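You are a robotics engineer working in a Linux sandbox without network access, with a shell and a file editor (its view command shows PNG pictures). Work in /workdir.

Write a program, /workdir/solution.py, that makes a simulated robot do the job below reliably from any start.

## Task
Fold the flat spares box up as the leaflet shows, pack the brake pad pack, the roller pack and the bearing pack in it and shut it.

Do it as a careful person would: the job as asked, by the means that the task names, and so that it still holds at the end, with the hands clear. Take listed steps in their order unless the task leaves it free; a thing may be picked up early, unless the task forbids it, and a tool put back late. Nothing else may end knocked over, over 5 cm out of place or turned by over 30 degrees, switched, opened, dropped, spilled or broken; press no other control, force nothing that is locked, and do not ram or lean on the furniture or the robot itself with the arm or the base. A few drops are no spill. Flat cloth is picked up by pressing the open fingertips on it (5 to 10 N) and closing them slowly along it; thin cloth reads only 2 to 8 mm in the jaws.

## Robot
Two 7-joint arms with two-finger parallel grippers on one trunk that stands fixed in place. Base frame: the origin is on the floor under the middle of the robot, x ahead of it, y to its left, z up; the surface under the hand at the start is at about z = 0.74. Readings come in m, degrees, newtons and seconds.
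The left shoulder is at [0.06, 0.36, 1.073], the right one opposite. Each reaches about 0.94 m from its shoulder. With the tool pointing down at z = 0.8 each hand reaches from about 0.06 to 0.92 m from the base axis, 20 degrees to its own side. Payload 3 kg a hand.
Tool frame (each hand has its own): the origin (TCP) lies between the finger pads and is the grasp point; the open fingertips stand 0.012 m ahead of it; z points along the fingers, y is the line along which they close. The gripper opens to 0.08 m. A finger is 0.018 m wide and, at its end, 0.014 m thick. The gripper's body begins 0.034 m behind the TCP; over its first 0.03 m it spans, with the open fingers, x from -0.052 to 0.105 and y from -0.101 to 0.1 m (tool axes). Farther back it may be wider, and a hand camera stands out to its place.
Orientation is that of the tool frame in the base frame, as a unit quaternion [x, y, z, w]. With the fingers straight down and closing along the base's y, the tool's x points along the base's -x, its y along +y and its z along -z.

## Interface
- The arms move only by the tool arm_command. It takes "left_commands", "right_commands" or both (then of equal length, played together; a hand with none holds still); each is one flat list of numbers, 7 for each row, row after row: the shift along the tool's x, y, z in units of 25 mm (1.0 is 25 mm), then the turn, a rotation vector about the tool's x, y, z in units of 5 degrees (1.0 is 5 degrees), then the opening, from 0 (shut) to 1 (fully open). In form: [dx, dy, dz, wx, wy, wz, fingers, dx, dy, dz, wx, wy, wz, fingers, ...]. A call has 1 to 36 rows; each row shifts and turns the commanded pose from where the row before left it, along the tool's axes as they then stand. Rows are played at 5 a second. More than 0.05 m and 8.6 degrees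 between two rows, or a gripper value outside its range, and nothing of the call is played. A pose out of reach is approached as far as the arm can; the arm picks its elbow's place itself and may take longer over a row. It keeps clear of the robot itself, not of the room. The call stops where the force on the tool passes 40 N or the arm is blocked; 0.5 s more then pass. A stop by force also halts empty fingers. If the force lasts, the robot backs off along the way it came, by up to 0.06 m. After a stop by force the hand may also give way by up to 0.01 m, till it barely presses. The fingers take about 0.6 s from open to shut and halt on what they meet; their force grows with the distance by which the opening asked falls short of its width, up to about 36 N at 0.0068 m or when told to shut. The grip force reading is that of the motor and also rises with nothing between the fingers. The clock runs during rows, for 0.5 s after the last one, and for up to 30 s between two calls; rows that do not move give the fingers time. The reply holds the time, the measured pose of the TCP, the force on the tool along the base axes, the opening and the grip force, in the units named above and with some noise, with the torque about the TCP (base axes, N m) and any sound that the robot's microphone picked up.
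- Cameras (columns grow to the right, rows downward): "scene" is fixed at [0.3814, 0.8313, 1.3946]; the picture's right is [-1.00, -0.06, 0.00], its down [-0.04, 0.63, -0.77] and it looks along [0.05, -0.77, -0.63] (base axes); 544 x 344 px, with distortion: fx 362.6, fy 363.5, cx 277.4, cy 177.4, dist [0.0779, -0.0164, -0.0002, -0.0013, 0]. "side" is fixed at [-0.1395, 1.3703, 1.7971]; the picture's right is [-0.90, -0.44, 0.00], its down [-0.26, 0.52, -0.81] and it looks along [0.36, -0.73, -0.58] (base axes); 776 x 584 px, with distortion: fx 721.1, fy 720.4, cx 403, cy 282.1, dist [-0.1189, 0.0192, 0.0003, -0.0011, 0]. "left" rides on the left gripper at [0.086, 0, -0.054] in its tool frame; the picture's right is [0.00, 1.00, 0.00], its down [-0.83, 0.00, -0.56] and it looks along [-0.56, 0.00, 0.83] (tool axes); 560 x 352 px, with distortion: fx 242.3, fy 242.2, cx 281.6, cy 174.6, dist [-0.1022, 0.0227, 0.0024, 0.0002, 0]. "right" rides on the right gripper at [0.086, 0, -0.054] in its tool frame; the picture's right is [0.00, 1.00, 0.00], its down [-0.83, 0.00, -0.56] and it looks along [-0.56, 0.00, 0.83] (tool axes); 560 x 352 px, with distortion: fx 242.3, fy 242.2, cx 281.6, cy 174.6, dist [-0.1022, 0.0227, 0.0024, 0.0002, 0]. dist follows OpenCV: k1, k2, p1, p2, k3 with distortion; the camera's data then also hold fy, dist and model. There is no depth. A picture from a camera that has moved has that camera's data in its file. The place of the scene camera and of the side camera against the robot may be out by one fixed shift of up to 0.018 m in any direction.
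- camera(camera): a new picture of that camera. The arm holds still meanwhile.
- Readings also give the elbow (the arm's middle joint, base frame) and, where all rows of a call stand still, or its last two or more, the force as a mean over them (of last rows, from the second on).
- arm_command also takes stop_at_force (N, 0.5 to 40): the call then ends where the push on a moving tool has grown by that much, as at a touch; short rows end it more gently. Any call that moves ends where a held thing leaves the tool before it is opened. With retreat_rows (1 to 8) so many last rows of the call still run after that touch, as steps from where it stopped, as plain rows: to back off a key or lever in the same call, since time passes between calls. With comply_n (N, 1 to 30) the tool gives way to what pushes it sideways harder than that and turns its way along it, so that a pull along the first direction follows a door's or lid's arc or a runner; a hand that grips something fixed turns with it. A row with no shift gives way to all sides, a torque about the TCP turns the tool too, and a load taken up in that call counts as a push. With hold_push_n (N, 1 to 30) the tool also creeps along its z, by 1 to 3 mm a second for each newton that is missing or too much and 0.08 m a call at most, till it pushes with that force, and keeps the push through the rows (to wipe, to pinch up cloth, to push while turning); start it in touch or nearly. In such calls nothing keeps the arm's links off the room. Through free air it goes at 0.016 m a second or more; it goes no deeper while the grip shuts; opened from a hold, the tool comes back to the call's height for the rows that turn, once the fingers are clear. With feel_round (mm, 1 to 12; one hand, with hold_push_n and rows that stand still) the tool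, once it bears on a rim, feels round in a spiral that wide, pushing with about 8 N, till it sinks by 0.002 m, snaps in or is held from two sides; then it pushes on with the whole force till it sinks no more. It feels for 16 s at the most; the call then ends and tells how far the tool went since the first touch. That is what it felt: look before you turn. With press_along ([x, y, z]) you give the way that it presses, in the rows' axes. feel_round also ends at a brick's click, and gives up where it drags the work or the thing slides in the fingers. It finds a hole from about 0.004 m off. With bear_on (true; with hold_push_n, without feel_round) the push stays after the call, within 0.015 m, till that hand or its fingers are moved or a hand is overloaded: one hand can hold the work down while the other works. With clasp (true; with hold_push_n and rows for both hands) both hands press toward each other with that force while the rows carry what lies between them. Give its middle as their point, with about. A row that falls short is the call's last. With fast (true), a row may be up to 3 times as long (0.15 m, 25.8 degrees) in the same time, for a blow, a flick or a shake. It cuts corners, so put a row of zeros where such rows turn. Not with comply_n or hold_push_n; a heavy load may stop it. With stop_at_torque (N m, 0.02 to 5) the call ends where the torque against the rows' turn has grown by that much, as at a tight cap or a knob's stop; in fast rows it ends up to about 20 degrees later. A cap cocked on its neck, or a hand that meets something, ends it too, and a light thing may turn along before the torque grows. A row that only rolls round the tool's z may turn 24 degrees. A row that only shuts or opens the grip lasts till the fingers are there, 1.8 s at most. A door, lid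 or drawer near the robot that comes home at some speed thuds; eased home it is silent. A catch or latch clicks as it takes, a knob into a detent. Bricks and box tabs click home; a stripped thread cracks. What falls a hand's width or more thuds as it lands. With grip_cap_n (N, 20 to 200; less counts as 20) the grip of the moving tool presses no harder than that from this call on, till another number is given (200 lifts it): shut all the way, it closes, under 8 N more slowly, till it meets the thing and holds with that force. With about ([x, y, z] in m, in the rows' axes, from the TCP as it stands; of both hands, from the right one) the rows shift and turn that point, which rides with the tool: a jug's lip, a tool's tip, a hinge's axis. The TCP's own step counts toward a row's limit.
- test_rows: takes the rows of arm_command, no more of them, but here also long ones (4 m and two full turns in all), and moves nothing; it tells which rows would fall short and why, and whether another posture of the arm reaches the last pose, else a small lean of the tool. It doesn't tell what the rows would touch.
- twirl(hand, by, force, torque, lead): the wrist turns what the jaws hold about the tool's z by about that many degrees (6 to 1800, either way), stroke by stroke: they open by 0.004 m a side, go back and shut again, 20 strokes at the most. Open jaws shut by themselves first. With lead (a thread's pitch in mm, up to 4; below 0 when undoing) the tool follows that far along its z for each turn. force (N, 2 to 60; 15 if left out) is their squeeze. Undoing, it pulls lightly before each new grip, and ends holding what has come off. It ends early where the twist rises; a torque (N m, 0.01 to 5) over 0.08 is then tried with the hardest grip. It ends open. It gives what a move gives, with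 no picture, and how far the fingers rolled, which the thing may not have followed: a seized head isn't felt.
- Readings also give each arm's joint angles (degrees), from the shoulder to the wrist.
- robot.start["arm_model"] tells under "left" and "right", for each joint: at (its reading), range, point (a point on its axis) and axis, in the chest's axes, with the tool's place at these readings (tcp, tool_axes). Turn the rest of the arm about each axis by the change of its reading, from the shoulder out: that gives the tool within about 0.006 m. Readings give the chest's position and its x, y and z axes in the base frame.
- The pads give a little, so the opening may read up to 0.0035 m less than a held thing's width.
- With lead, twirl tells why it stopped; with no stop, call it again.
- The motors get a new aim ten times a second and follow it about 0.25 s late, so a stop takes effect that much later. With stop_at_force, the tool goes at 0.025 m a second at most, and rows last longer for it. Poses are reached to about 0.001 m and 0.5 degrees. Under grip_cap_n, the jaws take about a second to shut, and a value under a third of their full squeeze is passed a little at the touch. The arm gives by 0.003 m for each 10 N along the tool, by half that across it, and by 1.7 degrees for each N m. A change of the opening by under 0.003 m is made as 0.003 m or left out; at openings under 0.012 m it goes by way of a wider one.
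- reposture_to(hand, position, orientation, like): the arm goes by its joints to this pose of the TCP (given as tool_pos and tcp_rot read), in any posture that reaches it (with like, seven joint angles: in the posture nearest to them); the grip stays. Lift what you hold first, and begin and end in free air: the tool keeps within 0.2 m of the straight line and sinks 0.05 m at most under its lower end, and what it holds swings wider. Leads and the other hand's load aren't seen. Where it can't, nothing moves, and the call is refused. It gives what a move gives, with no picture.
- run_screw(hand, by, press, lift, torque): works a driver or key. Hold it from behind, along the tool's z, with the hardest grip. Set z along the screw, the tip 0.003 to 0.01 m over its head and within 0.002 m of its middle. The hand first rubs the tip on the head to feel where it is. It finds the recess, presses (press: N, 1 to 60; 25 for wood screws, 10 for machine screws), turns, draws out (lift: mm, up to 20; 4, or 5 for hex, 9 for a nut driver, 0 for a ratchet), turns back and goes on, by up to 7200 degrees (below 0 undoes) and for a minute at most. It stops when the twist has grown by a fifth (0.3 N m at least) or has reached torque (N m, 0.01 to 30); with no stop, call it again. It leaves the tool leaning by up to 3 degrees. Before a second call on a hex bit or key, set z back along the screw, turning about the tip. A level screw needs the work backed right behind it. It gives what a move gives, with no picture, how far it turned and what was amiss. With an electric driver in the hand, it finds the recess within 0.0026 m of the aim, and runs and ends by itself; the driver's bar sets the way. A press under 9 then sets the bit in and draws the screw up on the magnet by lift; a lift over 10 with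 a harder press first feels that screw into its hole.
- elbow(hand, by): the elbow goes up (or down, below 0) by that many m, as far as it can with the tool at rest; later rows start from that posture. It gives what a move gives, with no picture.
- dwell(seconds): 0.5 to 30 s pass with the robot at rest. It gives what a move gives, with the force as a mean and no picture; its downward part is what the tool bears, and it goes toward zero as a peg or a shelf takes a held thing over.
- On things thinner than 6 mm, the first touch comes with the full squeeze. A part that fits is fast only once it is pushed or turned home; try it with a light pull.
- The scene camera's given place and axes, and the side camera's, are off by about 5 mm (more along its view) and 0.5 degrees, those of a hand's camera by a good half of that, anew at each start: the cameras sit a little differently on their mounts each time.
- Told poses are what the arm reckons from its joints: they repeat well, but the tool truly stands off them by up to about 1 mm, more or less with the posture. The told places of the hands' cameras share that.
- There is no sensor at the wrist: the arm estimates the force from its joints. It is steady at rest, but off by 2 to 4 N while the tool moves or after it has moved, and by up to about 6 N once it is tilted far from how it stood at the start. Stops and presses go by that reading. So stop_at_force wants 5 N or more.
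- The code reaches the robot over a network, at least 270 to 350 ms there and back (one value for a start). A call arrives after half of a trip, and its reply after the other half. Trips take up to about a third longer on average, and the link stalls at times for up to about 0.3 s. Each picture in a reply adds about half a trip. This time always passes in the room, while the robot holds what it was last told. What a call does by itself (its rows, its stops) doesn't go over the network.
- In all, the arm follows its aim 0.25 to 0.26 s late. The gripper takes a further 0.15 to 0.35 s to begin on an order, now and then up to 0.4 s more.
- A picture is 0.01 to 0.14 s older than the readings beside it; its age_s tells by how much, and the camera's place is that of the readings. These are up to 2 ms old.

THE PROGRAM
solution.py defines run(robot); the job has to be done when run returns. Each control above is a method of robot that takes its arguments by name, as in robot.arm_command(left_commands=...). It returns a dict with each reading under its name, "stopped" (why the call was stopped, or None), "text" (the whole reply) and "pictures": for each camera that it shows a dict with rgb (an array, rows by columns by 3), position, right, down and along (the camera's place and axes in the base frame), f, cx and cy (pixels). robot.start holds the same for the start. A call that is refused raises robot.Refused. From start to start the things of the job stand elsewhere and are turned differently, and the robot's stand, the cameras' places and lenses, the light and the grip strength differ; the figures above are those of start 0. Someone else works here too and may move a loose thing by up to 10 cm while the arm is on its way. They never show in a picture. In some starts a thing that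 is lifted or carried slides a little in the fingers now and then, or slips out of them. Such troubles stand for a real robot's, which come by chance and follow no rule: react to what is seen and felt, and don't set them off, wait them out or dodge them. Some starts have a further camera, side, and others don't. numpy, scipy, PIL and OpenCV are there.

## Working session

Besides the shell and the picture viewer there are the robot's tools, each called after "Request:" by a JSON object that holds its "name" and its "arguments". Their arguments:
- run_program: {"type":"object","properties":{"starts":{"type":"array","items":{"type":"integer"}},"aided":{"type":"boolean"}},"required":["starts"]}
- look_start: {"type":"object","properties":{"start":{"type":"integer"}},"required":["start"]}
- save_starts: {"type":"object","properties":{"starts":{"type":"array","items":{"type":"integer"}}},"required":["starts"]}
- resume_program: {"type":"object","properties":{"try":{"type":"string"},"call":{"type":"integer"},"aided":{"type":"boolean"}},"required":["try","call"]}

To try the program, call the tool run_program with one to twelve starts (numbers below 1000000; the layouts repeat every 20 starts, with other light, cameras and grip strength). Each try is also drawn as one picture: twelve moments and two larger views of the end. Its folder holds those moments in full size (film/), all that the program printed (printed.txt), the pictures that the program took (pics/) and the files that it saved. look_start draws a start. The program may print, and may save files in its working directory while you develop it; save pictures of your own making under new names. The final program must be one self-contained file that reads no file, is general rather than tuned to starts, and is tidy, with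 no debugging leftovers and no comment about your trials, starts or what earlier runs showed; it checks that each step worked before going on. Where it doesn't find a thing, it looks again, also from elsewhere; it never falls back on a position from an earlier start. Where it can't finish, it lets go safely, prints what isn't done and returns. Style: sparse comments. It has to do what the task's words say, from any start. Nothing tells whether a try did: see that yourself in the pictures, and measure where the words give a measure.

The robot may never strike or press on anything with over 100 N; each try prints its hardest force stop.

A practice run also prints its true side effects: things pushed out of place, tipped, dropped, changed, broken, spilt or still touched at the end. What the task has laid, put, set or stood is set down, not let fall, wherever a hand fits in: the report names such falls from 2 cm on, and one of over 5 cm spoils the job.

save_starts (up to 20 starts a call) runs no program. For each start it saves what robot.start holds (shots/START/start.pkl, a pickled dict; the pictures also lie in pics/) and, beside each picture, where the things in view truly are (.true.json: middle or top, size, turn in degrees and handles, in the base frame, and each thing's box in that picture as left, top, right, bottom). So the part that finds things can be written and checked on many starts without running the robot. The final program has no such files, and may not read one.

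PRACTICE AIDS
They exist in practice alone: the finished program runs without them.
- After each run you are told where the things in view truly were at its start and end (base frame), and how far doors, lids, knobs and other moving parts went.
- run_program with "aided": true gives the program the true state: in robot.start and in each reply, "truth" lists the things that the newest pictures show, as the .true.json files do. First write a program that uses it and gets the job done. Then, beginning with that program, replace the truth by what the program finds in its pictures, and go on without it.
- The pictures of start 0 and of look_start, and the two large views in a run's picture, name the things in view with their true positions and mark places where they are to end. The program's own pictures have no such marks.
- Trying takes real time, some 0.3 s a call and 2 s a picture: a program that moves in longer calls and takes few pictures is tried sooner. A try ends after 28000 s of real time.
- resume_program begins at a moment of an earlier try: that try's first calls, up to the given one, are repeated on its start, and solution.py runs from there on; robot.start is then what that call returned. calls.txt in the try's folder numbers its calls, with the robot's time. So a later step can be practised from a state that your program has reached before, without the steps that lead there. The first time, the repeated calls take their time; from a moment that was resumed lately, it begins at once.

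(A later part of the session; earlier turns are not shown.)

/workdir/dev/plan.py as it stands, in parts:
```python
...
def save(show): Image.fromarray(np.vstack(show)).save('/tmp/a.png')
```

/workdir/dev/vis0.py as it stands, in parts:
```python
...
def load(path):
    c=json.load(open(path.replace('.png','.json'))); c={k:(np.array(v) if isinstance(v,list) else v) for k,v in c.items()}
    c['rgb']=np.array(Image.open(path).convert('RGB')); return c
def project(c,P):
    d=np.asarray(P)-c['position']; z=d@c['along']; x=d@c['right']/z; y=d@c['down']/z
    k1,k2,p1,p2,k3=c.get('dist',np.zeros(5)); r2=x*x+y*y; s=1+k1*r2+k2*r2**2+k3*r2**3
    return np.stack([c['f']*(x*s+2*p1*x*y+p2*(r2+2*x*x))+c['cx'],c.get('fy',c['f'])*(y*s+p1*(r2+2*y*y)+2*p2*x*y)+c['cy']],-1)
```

```bash
cd /workdir; ls; ls dev runs; cat dev/base1.py; cat solution.py | tail -60
```

```text
dev
pics
runs
shots
solution.py
start0
dev:
base0.py
base1.py
model.py
plan.py
vis0.py

runs:
002_start2
003_start2
004_start2
005_start2
006_start2
007_start2
008_start2
009_start2
010_start2
011_start2
012_start2
import numpy as np, json, pickle
from scipy.spatial.transform import Rotation as Rot, Slerp
from PIL import Image
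np.set_printoptions(precision=1,suppress=True,linewidth=160)
TIP=12
def unit(v):
    v=np.asarray(v,float); return v/np.linalg.norm(v)
def rot(axis,deg):
    return Rot.from_rotvec(unit(axis)*np.radians(deg)).as_matrix()
X,Y,Z=np.eye(3)
def att(cam,lx=0,ly=0):
    """fingers down, camera toward azimuth cam; wrist leaning lx toward +x and ly toward +y"""
    x=rot(Z,cam)@X; R=np.column_stack([x,np.cross(-Z,x),-Z])
    a=np.hypot(lx,ly)
    return rot([-ly,lx,0],a)@R if a else R
def T_(R=np.eye(3),p=(0,0,0)):
    T=np.eye(4); T[:3,:3]=R; T[:3,3]=p; return T
def dh(a,d,al,th):
    ca,sa,c,s=np.cos(al),np.sin(al),np.cos(th),np.sin(th)
    return np.array([[c,-s,0,a],[s*ca,c*ca,-sa,-d*sa],[s*sa,c*sa,ca,d*ca],[0,0,0,1]])
H=np.pi/2
DH=[(0,0,0),(0,0,-H),(0,316,H),(82.5,0,H),(-82.5,384,-H),(0,0,H),(88,0,H)]
LO=np.array([-164,-99,-164,6,-164,-33,-209.]); HI=np.array([164,99,164,174,164,179,119.])
def panda(q): return np.radians([q[0],q[1],q[2],-q[3],q[4],180-q[5],q[6]+45])
HAND=T_(rot(Z,135),[0,0,207]); MIR=np.diag([1.,-1,1,1])
SH={'left':np.array([60,360,1073.]),'right':np.array([60,-360,1073.])}
def frames(h,q):
    T=T_(p=SH['right']); F=[]
    for (a,d,al),th in zip(DH,panda(q)): T=T@dh(a,d,al,th); F.append(T)
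    F.append(T@HAND)
    return [MIR@f@MIR for f in F] if h=='left' else F
def swivel(h,F):
    """0: elbow up, positive: outward"""
    w=unit(F[4][:3,3]-SH[h]); e=F[3][:3,3]-SH[h]; u=unit(Z-w*w[2]); o=np.cross(u,w)*(1 if h=='left' else -1)
    return np.degrees(np.arctan2(e@o,e@u))
def ik(h,p,R,q0,sw=None,it=60):
    q=np.array(q0,float); s=-1 if h=='left' else 1; sg=s*np.array([1,1,1,-1,1,-1,1])
    for k in range(it):
        F=frames(h,q); T=F[-1]
        e=np.r_[(p-T[:3,3])/300,Rot.from_matrix(R@T[:3,:3].T).as_rotvec()]
        J=np.array([np.r_[np.cross(f[:3,2],T[:3,3]-f[:3,3])/300,f[:3,2]]*g for f,g in zip(F[:7],sg)]).T
        if sw is not None:
            s0=swivel(h,F); js=[(swivel(h,frames(h,q+0.01*np.eye(7)[i]))-s0)/0.01 if i<4 else 0 for i in range(7)]
            J=np.vstack([J,np.array(js)*0.3]); e=np.r_[e,0.3*np.radians((sw-s0+180)%360-180)]
        if np.abs(e).max()<2e-4: break
        dq=np.degrees(J.T@np.linalg.solve(J@J.T+1e-4*np.eye(len(e)),e)); dq*=min(1,15/np.abs(dq).max())
        q=np.clip(q+dq,LO,HI)
    return q,np.abs(e).max()<2e-3
class Rig:
    # mm, box frame
    def __init__(s,robot):
        s.r=robot; s.last=robot.start; s.cmd={}; s.g={}; s.O=np.zeros(3); s.B=np.eye(3)
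        for h in('left','right'):
            s.cmd[h]=s.measw(h); s.g[h]=min(1,robot.start[h+'_finger_gap']/0.08)
    def measw(s,h):
        return np.array(s.last[h+'_tool_pos'],float)*1000,Rot.from_quat(s.last[h+'_tcp_rot']).as_matrix()
    def tobox(s,pose):
        p,R=pose; return s.B.T@(p+R[:,2]*TIP-s.O),s.B.T@R
    def meas(s,h): return s.tobox(s.measw(h))
    def at(s,h): return s.tobox(s.cmd[h])
    def force(s,h): return s.B.T@np.array(s.last.get(h+'_mean force',s.last[h+'_contact_force']))
    def truth(s,cams=()):
        for c in cams: s.last={**s.last,**s.r.camera(camera=c)}
        return {t['name'].replace('flat spares box ',''):t for t in s.last.get('truth',[])}
    def setbox(s):
        b=s.truth()['flat spares box']; s.O=np.array(b['centre'])*1000; s.O[2]=740; s.B=rot(Z,b['yaw'])
    def show(s,tag,cams=()):
        T=s.truth(cams); b=T.get('flat spares box')
        ab=lambda n:''.join(w[0] for w in n.split()) if n!='lid' else n
        print('##',tag,'t',s.last['t'],(s.B.T@(np.array(b['centre'])*1000-s.O),b['yaw'],b['tilt']) if b else None,' '.join(f"{ab(n)}={t['now']:.0f}" for n,t in sorted(T.items()) if 'now' in t and abs(t['now'])>0.5))
    def rows(s,h,wps,step,ang):
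        p0,R0=s.at(h); out=[]; g=s.g[h]
        for w in wps:
            p=np.asarray(w[0],float) if w[0] is not None else p0; R=w[1] if len(w)>1 and w[1] is not None else R0
            if len(w)>2 and w[2] is not None: g=w[2]
            rv=Rot.from_matrix(R0.T@R).as_rotvec()
            n=int(max(1,np.ceil(np.linalg.norm(p-p0)/step-1e-6),np.ceil(np.degrees(np.linalg.norm(rv))/ang-1e-6)))
            for k in range(1,n+1): out.append((p0+(p-p0)*k/n,R0@Rot.from_rotvec(rv*k/n).as_matrix(),g))
            p0,R0=p,R
        return out
    def move(s,left=None,right=None,step=35,ang=8,quiet=False,**kw):
        P={h:s.rows(h,w,step,ang) for h,w in(('left',left),('right',right)) if w}
        n=max(len(v) for v in P.values())
        for h in P: P[h]+=[P[h][-1]]*(n-len(P[h]))
        for k in range(0,n,36):
            a={}
            for h in P:
                rows=[]; p0,R0=s.cmd[h]
                for p,R,g in P[h][k:k+36]:
                    R=s.B@R; p=s.O+s.B@p-R[:,2]*TIP
                    rows+=list(R0.T@(p-p0)/25)+list(np.degrees(Rot.from_matrix(R0.T@R).as_rotvec())/5)+[g]; p0,R0=p,R
                s.cmd[h]=(p0,R0); s.g[h]=g; a[h+'_commands']=[float(x) for x in rows]
            s.last=s.r.arm_command(**a,**kw)
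            extra=[l for l in s.last['text'].split('\n') if l.split(':')[0] not in s.last and 'joints allow' not in l]
            for h in P:
                m=s.meas(h); c=s.at(h)
                if not quiet: print(h[0],'t',s.last['t'],'at',m[0],'err',m[0]-c[0],np.degrees(Rot.from_matrix(m[1]@c[1].T).as_rotvec()),'F',s.force(h),'gap %.1f'%(s.last[h+'_finger_gap']*1000),'sw %.0f'%swivel(h,frames(h,s.last[h+'_joint angles'])))
                if s.last['stopped'] or 'hold_push_n' in kw or 'comply_n' in kw or 'out of reach' in s.last['text']: s.cmd[h]=s.measw(h)
            if extra or (s.last['stopped'] and 'as was asked' not in s.last['stopped']): print('   >>',s.last['stopped'],extra)
            if s.last['stopped']: break
        return s.last
    def by(s,h,d,**kw):
        return s.move(**{h:[(s.at(h)[0]+np.array(d,float),)]},**kw)
    def posture(s,h,tip,R,sw):
        Rw=s.B@R; p=s.O+s.B@np.array(tip,float)-TIP*Rw[:,2]; best=None
        for q7 in(-45,-140,50):
            q,ok=ik(h,p,Rw,[0,50,50,125,-60,45,q7],sw); m=min((q-LO).min(),(HI-q).min())
            if ok and(best is None or m>best[1]+1): best=(q,m)
        s.last=s.r.reposture_to(hand=h,position=list(p/1000),orientation=list(Rot.from_matrix(Rw).as_quat()),like=list(best[0]))
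        s.cmd[h]=s.measw(h); print('posture',h,'t',s.last['t'],np.round(best[0]),np.round(s.last[h+'_joint angles']),s.last['stopped'])
            n=int(max(1,np.ceil(np.linalg.norm(p-p0)/step-1e-6),np.ceil(np.degrees(np.linalg.norm(rv))/ang-1e-6)))
            for k in range(1,n+1): out.append((p0+(p-p0)*k/n,R0@Rot.from_rotvec(rv*k/n).as_matrix(),g))
            p0,R0=p,R
        return out
    def move(s,left=None,right=None,step=35,ang=8,quiet=False,**kw):
        P={h:s.rows(h,w,step,ang) for h,w in(('left',left),('right',right)) if w}
        n=max(len(v) for v in P.values())
        for h in P: P[h]+=[P[h][-1]]*(n-len(P[h]))
        for k in range(0,n,36):
            a={}
            for h in P:
                rows=[]; p0,R0=s.cmd[h]
                for p,R,g in P[h][k:k+36]:
                    R=s.B@R; p=s.O+s.B@p-R[:,2]*TIP
                    rows+=list(R0.T@(p-p0)/25)+list(np.degrees(Rot.from_matrix(R0.T@R).as_rotvec())/5)+[g]; p0,R0=p,R
                s.cmd[h]=(p0,R0); s.g[h]=g; a[h+'_commands']=[float(x) for x in rows]
            s.last=s.r.arm_command(**a,**kw)
            extra=[l for l in s.last['text'].split('\n') if l.split(':')[0] not in s.last and 'joints allow' not in l]
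            for h in P:
                m=s.meas(h); c=s.at(h)
                if not quiet: print(h[0],'t',s.last['t'],'at',m[0],'err',m[0]-c[0],np.degrees(Rot.from_matrix(m[1]@c[1].T).as_rotvec()),'F',s.force(h),'gap %.1f'%(s.last[h+'_finger_gap']*1000),'sw %.0f'%swivel(h,frames(h,s.last[h+'_joint angles'])))
                if s.last['stopped'] or 'hold_push_n' in kw or 'comply_n' in kw or 'out of reach' in s.last['text']: s.cmd[h]=s.measw(h)
            if extra or (s.last['stopped'] and 'as was asked' not in s.last['stopped']): print('   >>',s.last['stopped'],extra)
            if s.last['stopped']: break
        return s.last
    def by(s,h,d,**kw):
        return s.move(**{h:[(s.at(h)[0]+np.array(d,float),)]},**kw)
    def posture(s,h,tip,R,sw):
        Rw=s.B@R; p=s.O+s.B@np.array(tip,float)-TIP*Rw[:,2]; best=None
        for q7 in(-45,-140,50):
            q,ok=ik(h,p,Rw,[0,50,50,125,-60,45,q7],sw); m=min((q-LO).min(),(HI-q).min())
            if ok and(best is None or m>best[1]+1): best=(q,m)
        s.last=s.r.reposture_to(hand=h,position=list(p/1000),orientation=list(Rot.from_matrix(Rw).as_quat()),like=list(best[0]))
        s.cmd[h]=s.measw(h); print('posture',h,'t',s.last['t'],np.round(best[0]),np.round(s.last[h+'_joint angles']),s.last['stopped'])
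def run(robot):
    g=Rig(robot); g.setbox()
    y=-45
    g.posture('left',[45,120,220],att(0,0,0),60); g.posture('right',[-160,-150,200],att(170,0,0),40)
    g.move(left=[([45,40,100],att(0,10,0),0.75),([45,40,12],)],right=[([-160,y,100],att(180,8,0),0),([-160,y,8],)])
    g.by('left',[0,0,-14],step=2,stop_at_force=6,quiet=True)
    g.move(left=[(None,)]*6,hold_push_n=22,bear_on=True)
    g.by('right',[0,0,-14],step=2,stop_at_force=5)
    g.move(right=[([-149.5,y,g.at('right')[0][2]],)],step=2)
    g.show('edge')
    p0=g.at('right')[0]
    def arc(a,r=53.5): return p0+[53.5-r*np.cos(np.radians(a)),0,r*np.sin(np.radians(a))]
    for a0,a1 in [(0,15),(15,30),(30,45)]:
        g.move(right=[(arc(a),) for a in np.linspace(a0,a1,4)[1:]],step=10); g.show(a1)
    if g.truth()['left side']['now']<15: return
    g.move(right=[(arc(20,62),att(180,-10,0)),([-165,y,20],)],step=8,quiet=True); g.show('released')
    g.last=robot.dwell(seconds=10); g.show('later')
    for a in [55,70,90,105,120,135,150]:
        now=g.truth()['left side']['now']
        def push(a):
            r=np.interp(a,[0,50,75],[53,52,40]); c,s=np.cos(np.radians(a)),np.sin(np.radians(a))
            if a<60: return np.array([-91.5-r*c-1.4*s-9,y,max(3,r*s-8)])
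            return np.array([-91.5-r*c-1.4*s-(9 if a<90 else 8),y,r*s+1.4-1.4*c+(-1.5 if a<130 else 0)])
        g.move(right=[(push(now-8)+[-5,0,0],)]+[(push(b),) for b in np.arange(now-8,a,5)]+[(push(a),),(None,),(None,)],step=10); g.show('push')
        g.move(right=[(push(b)+[-2,0,2],) for b in np.arange(a,max(a-50,20),-8)],step=10,quiet=True); g.show('  released')
        g.last=robot.dwell(seconds=5); g.show('  later')
```

```bash
cd /workdir; cat dev/model.py; cat dev/plan.py; cat dev/vis0.py
```

```text
"""Offline kinematic + collision model (mm). Only for planning; built from my own measurements."""
import numpy as np, pickle, cv2, mujoco
from scipy.spatial.transform import Rotation as Rot
from scipy.spatial import ConvexHull
X,Y,Z=np.eye(3)
def unit(v):
    v=np.asarray(v,float); return v/np.linalg.norm(v)
def rot(axis,deg): return Rot.from_rotvec(unit(axis)*np.radians(deg)).as_matrix()
def T_(R=np.eye(3),p=(0,0,0)):
    T=np.eye(4); T[:3,:3]=R; T[:3,3]=p; return T
def dh(a,d,al,th):
    ca,sa,c,s=np.cos(al),np.sin(al),np.cos(th),np.sin(th)
    return np.array([[c,-s,0,a],[s*ca,c*ca,-sa,-d*sa],[s*sa,c*sa,ca,d*ca],[0,0,0,1]])
H=np.pi/2
DH=[(0,0,0),(0,0,-H),(0,316,H),(82.5,0,H),(-82.5,384,-H),(0,0,H),(88,0,H)]
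LO=np.array([-164,-99,-164,6,-164,-33,-209.]); HI=np.array([164,99,164,174,164,179,119.])
def panda(q): return np.radians([q[0],q[1],q[2],-q[3],q[4],180-q[5],q[6]+45])
HAND=T_(rot(Z,135),[0,0,207]); MIR=np.diag([1.,-1,1,1])
SH={'left':np.array([60,360,1073.]),'right':np.array([60,-360,1073.])}
def frames(h,q):
    T=T_(p=SH['right']); F=[]
    for (a,d,al),th in zip(DH,panda(q)): T=T@dh(a,d,al,th); F.append(T)
    F.append(T@HAND)
    return [MIR@f@MIR for f in F] if h=='left' else F
def swivel(h,F):
    """0: elbow up, positive: outward"""
    w=unit(F[4][:3,3]-SH[h]); e=F[3][:3,3]-SH[h]; u=unit(Z-w*w[2]); o=np.cross(u,w)*(1 if h=='left' else -1)
    return np.degrees(np.arctan2(e@o,e@u))
def ik(h,p,R,q0,sw=None,it=60):
    q=np.array(q0,float); s=-1 if h=='left' else 1; sg=s*np.array([1,1,1,-1,1,-1,1])
    for k in range(it):
        F=frames(h,q); T=F[-1]
        e=np.r_[(p-T[:3,3])/300,Rot.from_matrix(R@T[:3,:3].T).as_rotvec()]
        J=np.array([np.r_[np.cross(f[:3,2],T[:3,3]-f[:3,3])/300,f[:3,2]]*g for f,g in zip(F[:7],sg)]).T
        if sw is not None:
            s0=swivel(h,F); js=[(swivel(h,frames(h,q+0.01*np.eye(7)[i]))-s0)/0.01 if i<4 else 0 for i in range(7)]
            J=np.vstack([J,np.array(js)*0.3]); e=np.r_[e,0.3*np.radians((sw-s0+180)%360-180)]
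        if np.abs(e).max()<2e-4: break
        dq=np.degrees(J.T@np.linalg.solve(J@J.T+1e-4*np.eye(len(e)),e)); dq*=min(1,15/np.abs(dq).max())
        q=np.clip(q+dq,LO,HI)
    return q,np.abs(e).max()<2e-3
def cyl(a,b,r,n=12):
    a,b=np.array(a,float),np.array(b,float); d=unit(b-a); u=unit(np.cross(d,[0.3,0.5,0.8])); v=np.cross(d,u)
    t=np.arange(n)*2*np.pi/n; c=(np.cos(t)[:,None]*u+np.sin(t)[:,None]*v)*r
    return np.vstack([a+c,b+c])
def boxp(x,y,z): return np.array([[a,b,c] for a in x for b in y for c in z],float)
def cat(*a): return np.vstack(a)
# (name, frame index, points)
def arm_shapes(h):
    S=[('sh',1,cyl([0,0,-100],[0,0,100],62)),('upper',2,cyl([0,0,-280],[0,0,-40],60)),
       ('elb',3,cyl([0,0,-100],[0,0,100],58)),('elb2',2,cat(cyl([0,0,-110],[0,0,-60],58),cyl([82,0,0],[82,100,0],55))),
       ('fore0',3,cat(cyl([0,0,0],[0,0,100],55),cyl([-82,80,0],[-82,125,0],57))),('fore',4,cat(cyl([0,0,-265],[0,0,-200],57),cyl([0,25,-150],[0,25,-140],45))),
       ('plate',4,cat(cyl([0,30,-170],[0,30,-160],42),cyl([0,60,0],[0,112,0],46))),('w5',4,cyl([0,25,0],[0,125,0],52)),
       ('w6',5,cat(cyl([0,0,-35],[0,0,50],48),cyl([88,-30,0],[88,40,0],44))),('w6b',5,cyl([88,-52,0],[88,80,0],45)),
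       ('l7',6,cyl([0,0,52],[0,0,92],44)),('l7b',6,cyl([0,0,90],[0,0,107],32)),
       ('grip',6,boxp([30,92],[-22,22],[62,92])@rot(Z,45).T),
       ('body',7,cat(boxp([-20,20],[-97,97],[-35]),boxp([-27,27],[-102,102],[-47]),boxp([-31,31],[-60,60],[-95]),boxp([-20,20],[-97,97],[-112]))),
       ('cable',7,boxp([-6,6],[-95,95],[-128,-110])),
       ('block',7,boxp([-52,-30],[-18,18],[-45,-90])),
       ('cam',7,boxp([-14,14],[-20,20],[-28,0])@np.array([[.827,0,.562],[0,1,0],[-.562,0,.827]])+[86,0,-54]),
       ('stalk',7,cyl([30,0,-97],[90,0,-72],6,6))]
    F=cat(boxp([-9,9],[0,13.5],[12]),boxp([-10.5,10.5],[0,26],[-22,-40]))
    if h=='left': S=[(n,i,P*[1,-1,1]) for n,i,P in S]
    return S+[('f1',8,F),('f2',9,F*[1,-1,1])]
# box: name, parent, hinge point, axis, outline (flat frame)
def mir(P): return [(-x,y) for x,y in P]
def sym(P): return P+mir(P)[::-1]
EAR=[(94.5,83.5),(143.3,83.5),(143.3,122),(132.5,142.5),(94.5,142.5)]
WING=[(87.5,146),(96,147.5),(106,153),(115,163),(133,196),(133,279),(87.5,296.5)]
PAN=[('base',None,None,None,sym([(91.5,-86.5),(91.5,86.5)])),
 ('rs','base',(91.5,0),-Y,[(91.5,-83.5),(145,-83.5),(145,83.5),(91.5,83.5)]),
 ('ls','base',(-91.5,0),Y,mir([(91.5,-83.5),(145,-83.5),(145,83.5),(91.5,83.5)])),
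 ('rbe','rs',(0,83.5),X,EAR),('lbe','ls',(0,83.5),X,mir(EAR)),
 ('rfe','rs',(0,-83.5),-X,[(x,-y) for x,y in EAR]),('lfe','ls',(0,-83.5),-X,[(-x,-y) for x,y in EAR]),
 ('fw','base',(0,-86.5),-X,sym([(92.5,-86.5),(92.5,-139.8)])),
 ('wt','fw',(0,-139.8),-X,sym([(88,-139.8),(88,-146.5)])),
 ('iw','wt',(0,-146.5),-X,sym([(88,-146.5),(86,-198.5)])),
 ('bw','base',(0,86.5),X,sym([(92.5,86.5),(92.5,139.5)])),
 ('lid','bw',(0,139.5),X,sym([(88,139.5),(88,303.5)])),
 ('rlw','lid',(87.5,0),-Y,WING),('llw','lid',(-87.5,0),Y,mir(WING)),
 ('lf','lid',(0,303.5),X,sym([(82.5,303.5),(71,348.5)]))]
TH=2.8
def panel_T(ang,TB=np.eye(4)):
    T={}
    for n,par,hp,ax,_ in PAN:
        if par is None: T[n]=TB; continue
        R=rot(ax,ang.get(n,0)); c=np.array([*hp,TH/2]); T[n]=T[par]@T_(R,c-R@c)
    return T
def panel_pts(o): return np.array([[x,y,z] for x,y in o for z in(0,TH)],float)
def leaflet_pts():
    return cat(boxp([-210,210],[-96],[0]),boxp([-210,210],[38,44],[265]),boxp([-100,100],[96],[0]))
from scipy.optimize import nnls
def cdist(A,B):
    c=A.mean(0); A=A-c; B=B-c; w=1e5
    M=np.zeros((5,len(A)+len(B))); M[:3,:len(A)]=A.T; M[:3,len(A):]=-B.T; M[3,:len(A)]=w; M[4,len(A):]=w
    x,_=nnls(M,[0,0,0,w,w],maxiter=500); return float(np.linalg.norm(M[:3]@x))
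class World:
    def __init__(s):
        s.shapes=[(h[0]+'.'+n,h,i,P) for h in('left','right') for n,i,P in arm_shapes(h)]
        s.shapes+=[('B.'+p[0],'box',p[0],panel_pts(p[4])) for p in PAN]
        s.shapes+=[('E.leaflet','leaf',0,leaflet_pts()),('E.table','table',0,boxp([260,1100],[-450,900],[700,740]))]
        s.hull=[ConvexHull(x[3]) for x in s.shapes]
        xml='<mujoco><asset>'+''.join(f'<mesh name="m{i}" vertex="{" ".join("%.5f"%v for v in (x[3]/1000).ravel())}"/>' for i,x in enumerate(s.shapes))+'</asset><worldbody>'
        xml+=''.join(f'<body mocap="true"><geom type="mesh" mesh="m{i}"/></body>' for i in range(len(s.shapes)))+'</worldbody></mujoco>'
        s.m=mujoco.MjModel.from_xml_string(xml); s.d=mujoco.MjData(s.m); s.names=[x[0] for x in s.shapes]
    def set(s,q,gap,ang,TB,TL):
        F={}
        for h in q:
            f=frames(h,q[h]); F[h]=f+[f[7]@T_(p=[0,gap[h]/2,0]),f[7]@T_(p=[0,-gap[h]/2,0])]
        F['box']=panel_T(ang,TB); F['leaf']=[TL]; F['table']=[np.eye(4)]
        s.T=[F[x[1]][x[2]] for x in s.shapes]
        s.d.mocap_pos[:]=[T[:3,3]/1000 for T in s.T]; s.d.mocap_quat[:]=np.roll(Rot.from_matrix([T[:3,:3] for T in s.T]).as_quat(),1,axis=1)
        mujoco.mj_kinematics(s.m,s.d)
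    def dists(s,A,B,lim=60):
        out=[]; gp=s.d.geom_xpos; rb=s.m.geom_rbound
        for i,a in enumerate(s.names):
            if a[0] not in A: continue
            for j,b in enumerate(s.names):
                if b[0] not in B or np.linalg.norm(gp[i]-gp[j])-rb[i]-rb[j]>lim/1000: continue
                d=cdist(s.world(i),s.world(j))
                if d<lim-1e-3: out.append((round(d,1),a,b))
        return sorted(out)
    def world(s,i): return s.shapes[i][3]@s.T[i][:3,:3].T+s.T[i][:3,3]
    def render(s,eye,at,f=900,size=(640,480),skip=()):
        W,Hh=size; al=unit(np.array(at,float)-eye); r=unit(np.cross(al,Z if abs(al[2])<0.99 else X)); dn=np.cross(al,r)
        img=np.full((Hh,W,3),225,np.uint8); zb=np.zeros((Hh,W)); U,V=np.meshgrid((np.arange(W)-W/2)/f,(np.arange(Hh)-Hh/2)/f); C=np.array([r,dn,al]); idb=np.full((Hh,W),-1)
        for i,n in enumerate(s.names):
            if n in skip or n[2:] in skip: continue
            P=(s.world(i)-eye)@C.T
            if P[:,2].min()<20: continue
            uv=P[:,:2]/P[:,2:]*f+[W/2,Hh/2]; col=np.array({'l':(150,200,255),'r':(255,170,170),'B':(215,165,100),'E':(170,190,170)}[n[0]])
            for t,eq in zip(s.hull[i].simplices,s.hull[i].equations):
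                nn=C@s.T[i][:3,:3]@eq[:3]; dd=nn@P[t[0]]
                if dd>=0: continue
                x0,y0=np.maximum(np.floor(uv[t].min(0)).astype(int),0); x1,y1=np.minimum(np.ceil(uv[t].max(0)).astype(int)+1,[W,Hh])
                if x1<=x0 or y1<=y0: continue
                m=np.zeros((y1-y0,x1-x0),np.uint8); cv2.fillConvexPoly(m,np.round((uv[t]-[x0,y0])*16).astype(np.int32),1,8,4)
                iz=np.minimum((nn[0]*U[y0:y1,x0:x1]+nn[1]*V[y0:y1,x0:x1]+nn[2])/dd,1/P[t,2].min()); k=(m>0)&(iz>zb[y0:y1,x0:x1])
                zb[y0:y1,x0:x1][k]=iz[k]; img[y0:y1,x0:x1][k]=col*(0.62+0.38*nn@unit([-0.4,-0.7,-0.6])); idb[y0:y1,x0:x1][k]=i
        e=(idb!=np.roll(idb,1,0))|(idb!=np.roll(idb,1,1)); img[e]=40
        return img
import sys; sys.path.insert(0,'/workdir/dev')
from model import *
from PIL import Image
W=World()
def att(cam,lx=0,ly=0):
    x=rot(Z,cam)@X; R=np.column_stack([x,np.cross(-Z,x),-Z]); a=np.hypot(lx,ly)
    return rot([-ly,lx,0],a)@R if a else R
def solve(h,TB,tip,R,sw):
    Rw=TB[:3,:3]@R; p=TB[:3,:3]@np.array(tip,float)+TB[:3,3]-12*Rw[:,2]; best=None
    for q7 in(-45,-140,50):
        q,ok=ik(h,p,Rw,[60,40,-30,120,40,55,q7],sw)
        m=min((q-LO).min(),(HI-q).min())
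        if ok and(best is None or m>best[1]+1): best=(q,m)
        if best and best[1]>15: break
    return best
def check(TB,L,R,ang={},TL=T_(rot(Z,-90),[715,250,740]),show=None,tag='',nb=3):
    """L,R: (tip,att,gap,swivel)"""
    q={}; gap={}
    for h,a in(('left',L),('right',R)):
        b=solve(h,TB,a[0],a[1],a[3])
        if b is None: print(tag,h,'no IK'); return
        q[h]=b[0]; gap[h]=a[2]
    W.set(q,gap,ang,TB,TL)
    print(tag,'qL',np.round(q['left']).astype(int),'qR',np.round(q['right']).astype(int)); print('    arms',W.dists('l','r',80)[:2],'env',[d for d in W.dists('lr','E',40) if '.f' not in d[1] or 'leaf' in d[2]][:2],'box',[d for d in W.dists('lr','B',15) if d[1][2:] not in('f1','f2')][:nb])
    if show is not None: show.append(views(TB))
def views(TB):
    c=TB[:3,3]+[0,0,80]
    return np.hstack([W.render(c+e,c,f=900,size=(520,440),skip=('sh','upper','E.table','E.leaflet')) for e in([1000,0,350],[100,1000,350],[-10,0,1200])])
def save(show): Image.fromarray(np.vstack(show)).save('/tmp/a.png')
import numpy as np, json, cv2
from PIL import Image
def load(path):
    c=json.load(open(path.replace('.png','.json'))); c={k:(np.array(v) if isinstance(v,list) else v) for k,v in c.items()}
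    c['rgb']=np.array(Image.open(path).convert('RGB')); return c
def project(c,P):
    d=np.asarray(P)-c['position']; z=d@c['along']; x=d@c['right']/z; y=d@c['down']/z
    k1,k2,p1,p2,k3=c.get('dist',np.zeros(5)); r2=x*x+y*y; s=1+k1*r2+k2*r2**2+k3*r2**3
    return np.stack([c['f']*(x*s+2*p1*x*y+p2*(r2+2*x*x))+c['cx'],c.get('fy',c['f'])*(y*s+p1*(r2+2*y*y)+2*p2*x*y)+c['cy']],-1)
```

View /workdir/start0/pics/000_side.png

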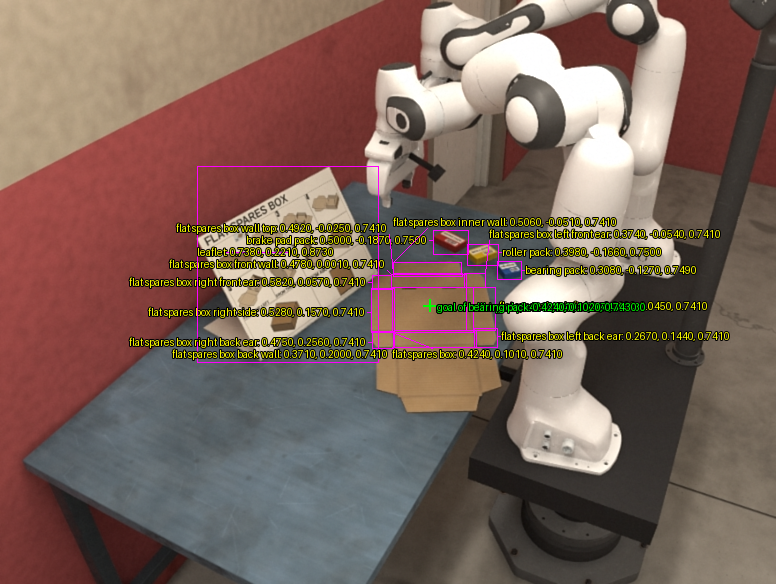

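```bash
cd /workdir; ls pics runs/002_start2 runs/002_start2/pics runs/003_start2/pics runs/009_start2; ls /tmp/*.png; cat runs/009_start2/printed.txt | tail -50
```

```text
pics:

runs/002_start2:
calls.txt
film
film.png
pics
printed.txt
solution.py

runs/002_start2/pics:
000_left.json
000_left.png
000_right.json
000_right.png
000_scene.json
000_scene.png
000_side.json
000_side.png
002_left.json
002_left.png
004_left.json
004_left.png
007_left.json
007_left.png
009_left.json
009_left.png
012_left.json
012_left.png
015_left.json
015_left.png

runs/003_start2/pics:
000_left.json
000_left.png
000_right.json
000_right.png
000_scene.json
000_scene.png
000_side.json
000_side.png
006_left.json
006_left.png
009_left.json
009_left.png
012_left.json
012_left.png
016_left.json
016_left.png
018_left.json
018_left.png
022_left.json
022_left.png

runs/009_start2:
calls.txt
film
film.png
pics
printed.txt
solution.py
/tmp/a.png
/tmp/b.png
/tmp/m_scene.png
/tmp/m_side.png
[0.0861, 0.6339, 1.2501] [78.3, -59.2, -78.1, 146.5, -63.0, 70.8, -47.5]
[0.3771, -0.3591, 1.153] [-13.7, 69.6, 67.2, 126.0, -86.8, 60.5, 18.8]
r t 12.2 at [-113.6  -40.2    2.4] err [-0.6 -0.2  4.4] [-0.1 -0.1 -0.1] F [ 0.5  1.3 -0.7] gap 72.0 q [-13  70  66 126 -87  60  19]
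r t 13.2 at [-113.4  -40.5    3.4] err [ 0.3 -0.3  0.3] [0.2 0.2 0. ] F [ 1.1  0.7 -1.7] gap 72.0 q [-13  70  66 126 -87  60  19]
r t 14.6 at [-107.1  -40.5    3.6] err [ 0.6 -0.3  0.5] [0.2 0.2 0. ] F [0.8 0.8 0. ] gap 72.0 q [-13  70  66 125 -87  60  18]
r t 16.6 at [-107.   -40.2    1.6] err [ 0.6  0.  -1.5] [ 0.2 -0.5 -0.2] F [-0.8 -4.4 18. ] gap 72.0 q [-13  69  66 125 -87  60  19]
r t 18.2 at [-106.9  -40.1    1.6] err [ 0.2  0.1 -0. ] [0.1 0.1 0. ] F [-1.1 -4.1 18.3] gap 71.5 q [-13  69  66 125 -87  60  19]
## edge t 18.2 (array([1., 0., 1.]), 0.0, 0) 
7.7
r t 19.9 at [-106.7  -40.1    4.4] err [0.4 0.  1.8] [ 0.1 -1.4  0. ] F [-2.9 -7.6 21.6] gap 71.2 q [-14  71  67 124 -83  60  14]
## 5 t 19.9 (array([1., 1., 1.]), 0.0, 0) ls=6
6.9
r t 21.5 at [-105.9  -39.6    8. ] err [0.6 0.5 1.4] [-0.1 -1.5  0. ] F [-2.4 -7.4 20.6] gap 70.7 q [-15  72  68 122 -78  61  10]
## 10 t 21.5 (array([1., 1., 1.]), 0.0, 0) ls=13
6.2
r t 23.1 at [-105.   -39.7   11.5] err [0.7 0.5 0.9] [-0.  -1.4  0.1] F [-1.5 -6.6 21.2] gap 70.2 q [-16  74  68 121 -73  62   5]
## 15 t 23.1 (array([1., 1., 1.]), 0.0, 0) ls=20
3.6
r t 24.7 at [-101.5  -39.4   14.7] err [1.4 0.8 0.9] [ 0.3 -1.   0.1] F [ 1.6 -5.2 22. ] gap 63.7 q [-17  78  70 118 -69  64   1]
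## 20 t 24.7 (array([1., 1., 1.]), 0.0, 0) ls=4
0.1
r t 26.3 at [-99.6 -39.3  18.6] err [1.8 0.8 1.2] [ 0.1 -1.  -0.2] F [ 1.6 -4.7 22.4] gap 63.4 q [-18  79  70 116 -64  67  -3]
## 25 t 26.3 (array([1., 1., 1.]), 0.0, 0) ls=4
0.0
r t 27.9 at [-97.7 -39.4  21.8] err [0.6 0.7 1.7] [ 0.4 -0.8  0.1] F [-1.  -3.7 25.2] gap 62.9 q [-18  81  71 113 -59  69  -6]
## 30 t 27.9 (array([1., 1., 1.]), 0.0, 0) ls=4
0.0
```

```bash
cd /workdir; python3 -c "
from PIL import Image
import glob
fs=sorted(glob.glob('runs/002_start2/pics/0[01][1-9]_left.png'))+sorted(glob.glob('runs/003_start2/pics/0[012][1-9]_left.png'))
print(fs)
W=Image.new('RGB',(560*3,352*4))
for i,f in enumerate(fs[:12]): W.paste(Image.open(f),((i%3)*560,(i//3)*352))
W.save('/tmp/a.png')
"
```

```text
['runs/002_start2/pics/002_left.png', 'runs/002_start2/pics/004_left.png', 'runs/002_start2/pics/007_left.png', 'runs/002_start2/pics/009_left.png', 'runs/002_start2/pics/012_left.png', 'runs/002_start2/pics/015_left.png', 'runs/003_start2/pics/006_left.png', 'runs/003_start2/pics/009_left.png', 'runs/003_start2/pics/012_left.png', 'runs/003_start2/pics/016_left.png', 'runs/003_start2/pics/018_left.png', 'runs/003_start2/pics/022_left.png']
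```

View /tmp/a.png

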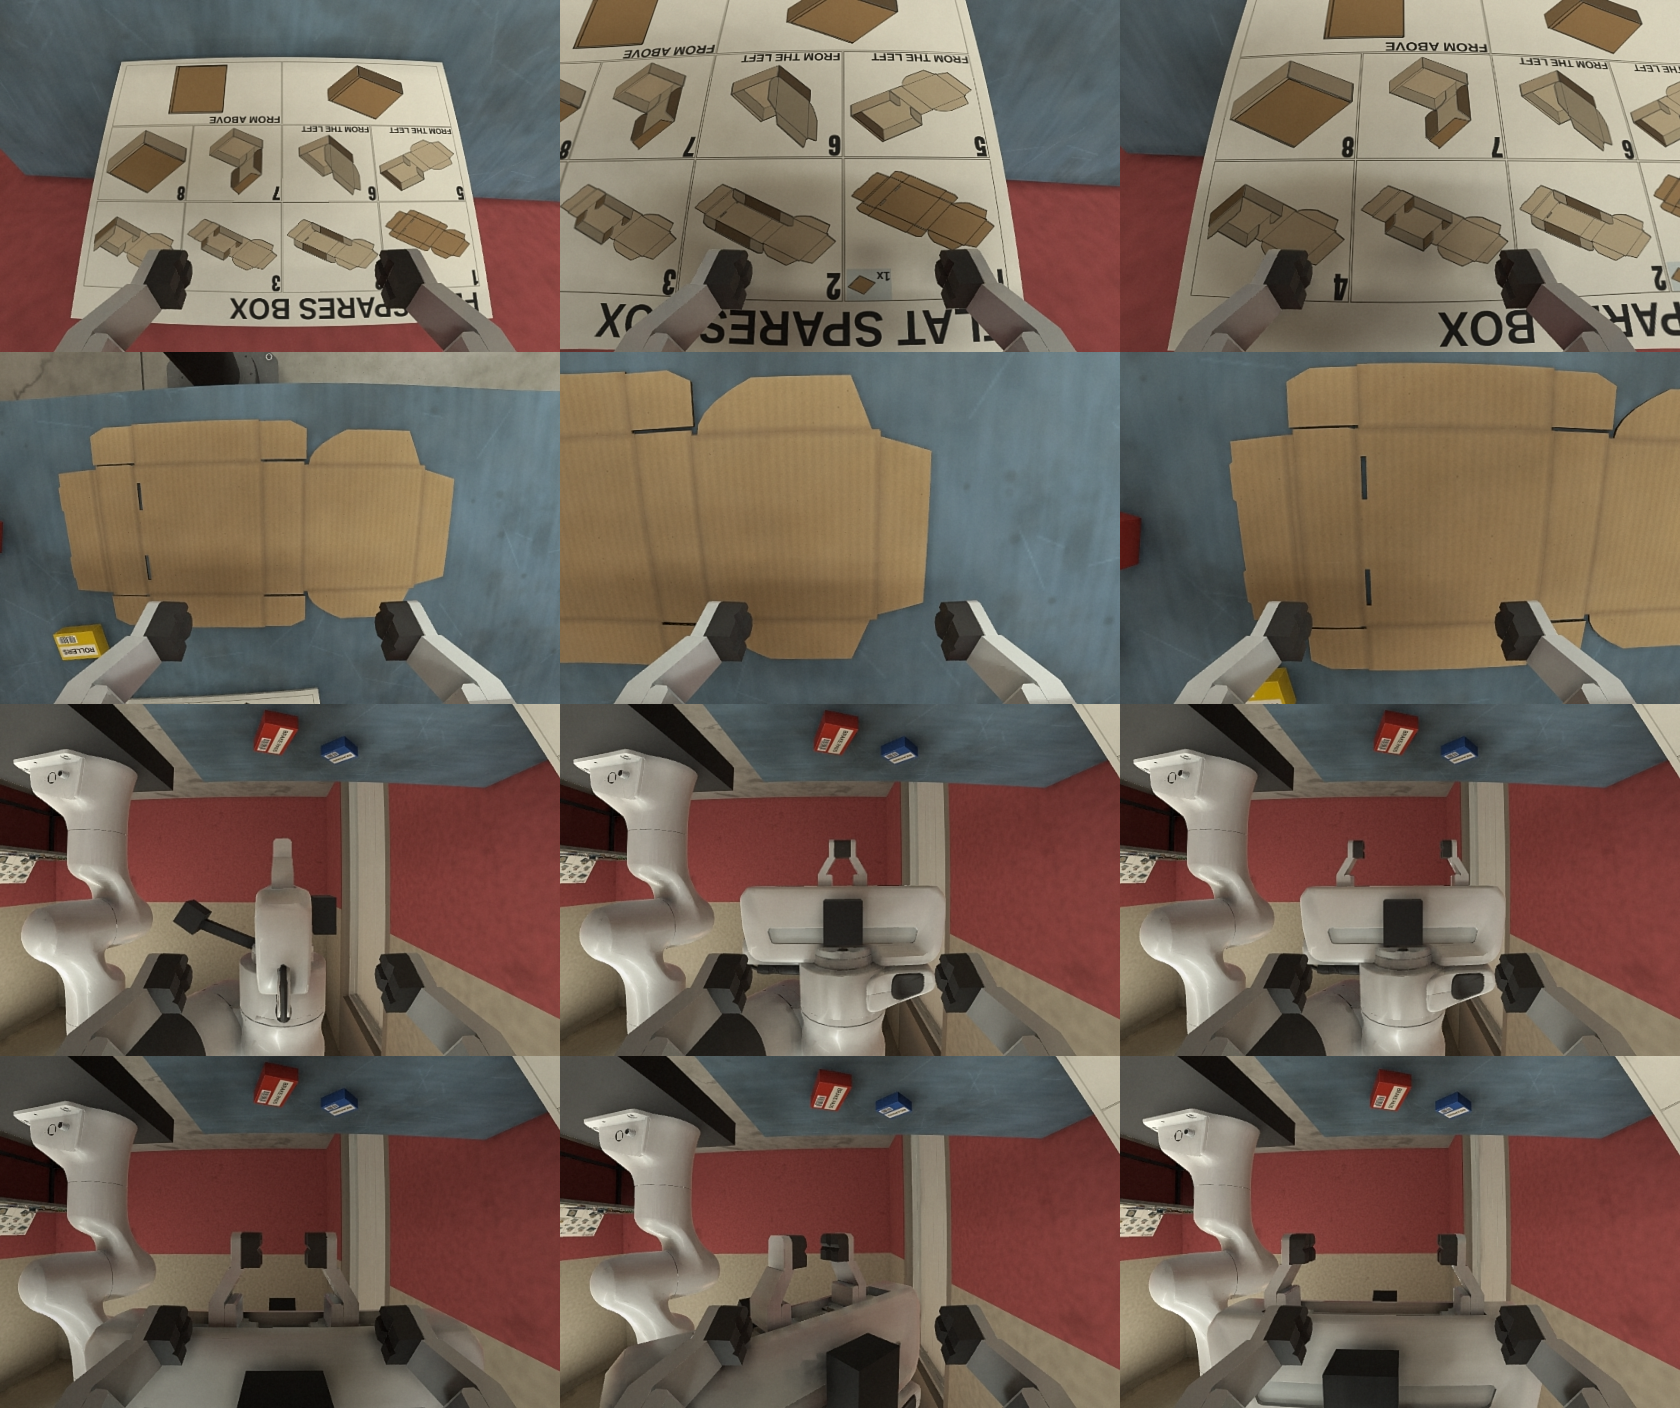

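```bash
cd /workdir; cat > /tmp/top.py <<'E'
import sys; sys.path.insert(0,'/workdir/dev')
from vis0 import *
def ortho(c,x0,x1,y0,y1,s,z=0.74):
    xs=np.arange(x1,x0,-s); ys=np.arange(y1,y0,-s)
    P=np.stack([*np.meshgrid(xs,ys,indexing='ij'),np.full((len(xs),len(ys)),z)],-1)
    uv=project(c,P).astype(np.float32); im=cv2.remap(c['rgb'],uv[...,0],uv[...,1],cv2.INTER_LINEAR)
    for x in np.arange(0.1,x1,0.1):
        i=int(round((x1-x)/s)); im[i,::4]=(255,255,0)
    for y in np.arange(-0.4,y1,0.2):
        j=int(round((y1-y)/s))
        if j<im.shape[1]: im[::4,j]=(255,255,0)
    return im
if __name__=='__main__':
    ims=[ortho(load(f'shots/{n}/pics/000_side.png'),0.05,0.95,-0.6,0.9,0.004) for n in range(20)]
    Image.fromarray(np.vstack([np.hstack(ims[i*4:i*4+4]) for i in range(5)])).save('/tmp/a.png')
E
ls shots/0 shots/0/pics; python3 /tmp/top.py
```

```text
shots/0:
pics
start.pkl

shots/0/pics:
000_left.json
000_left.png
000_left.true.json
000_right.json
000_right.png
000_right.true.json
000_scene.json
000_scene.png
000_scene.true.json
000_side.json
000_side.png
000_side.true.json
```

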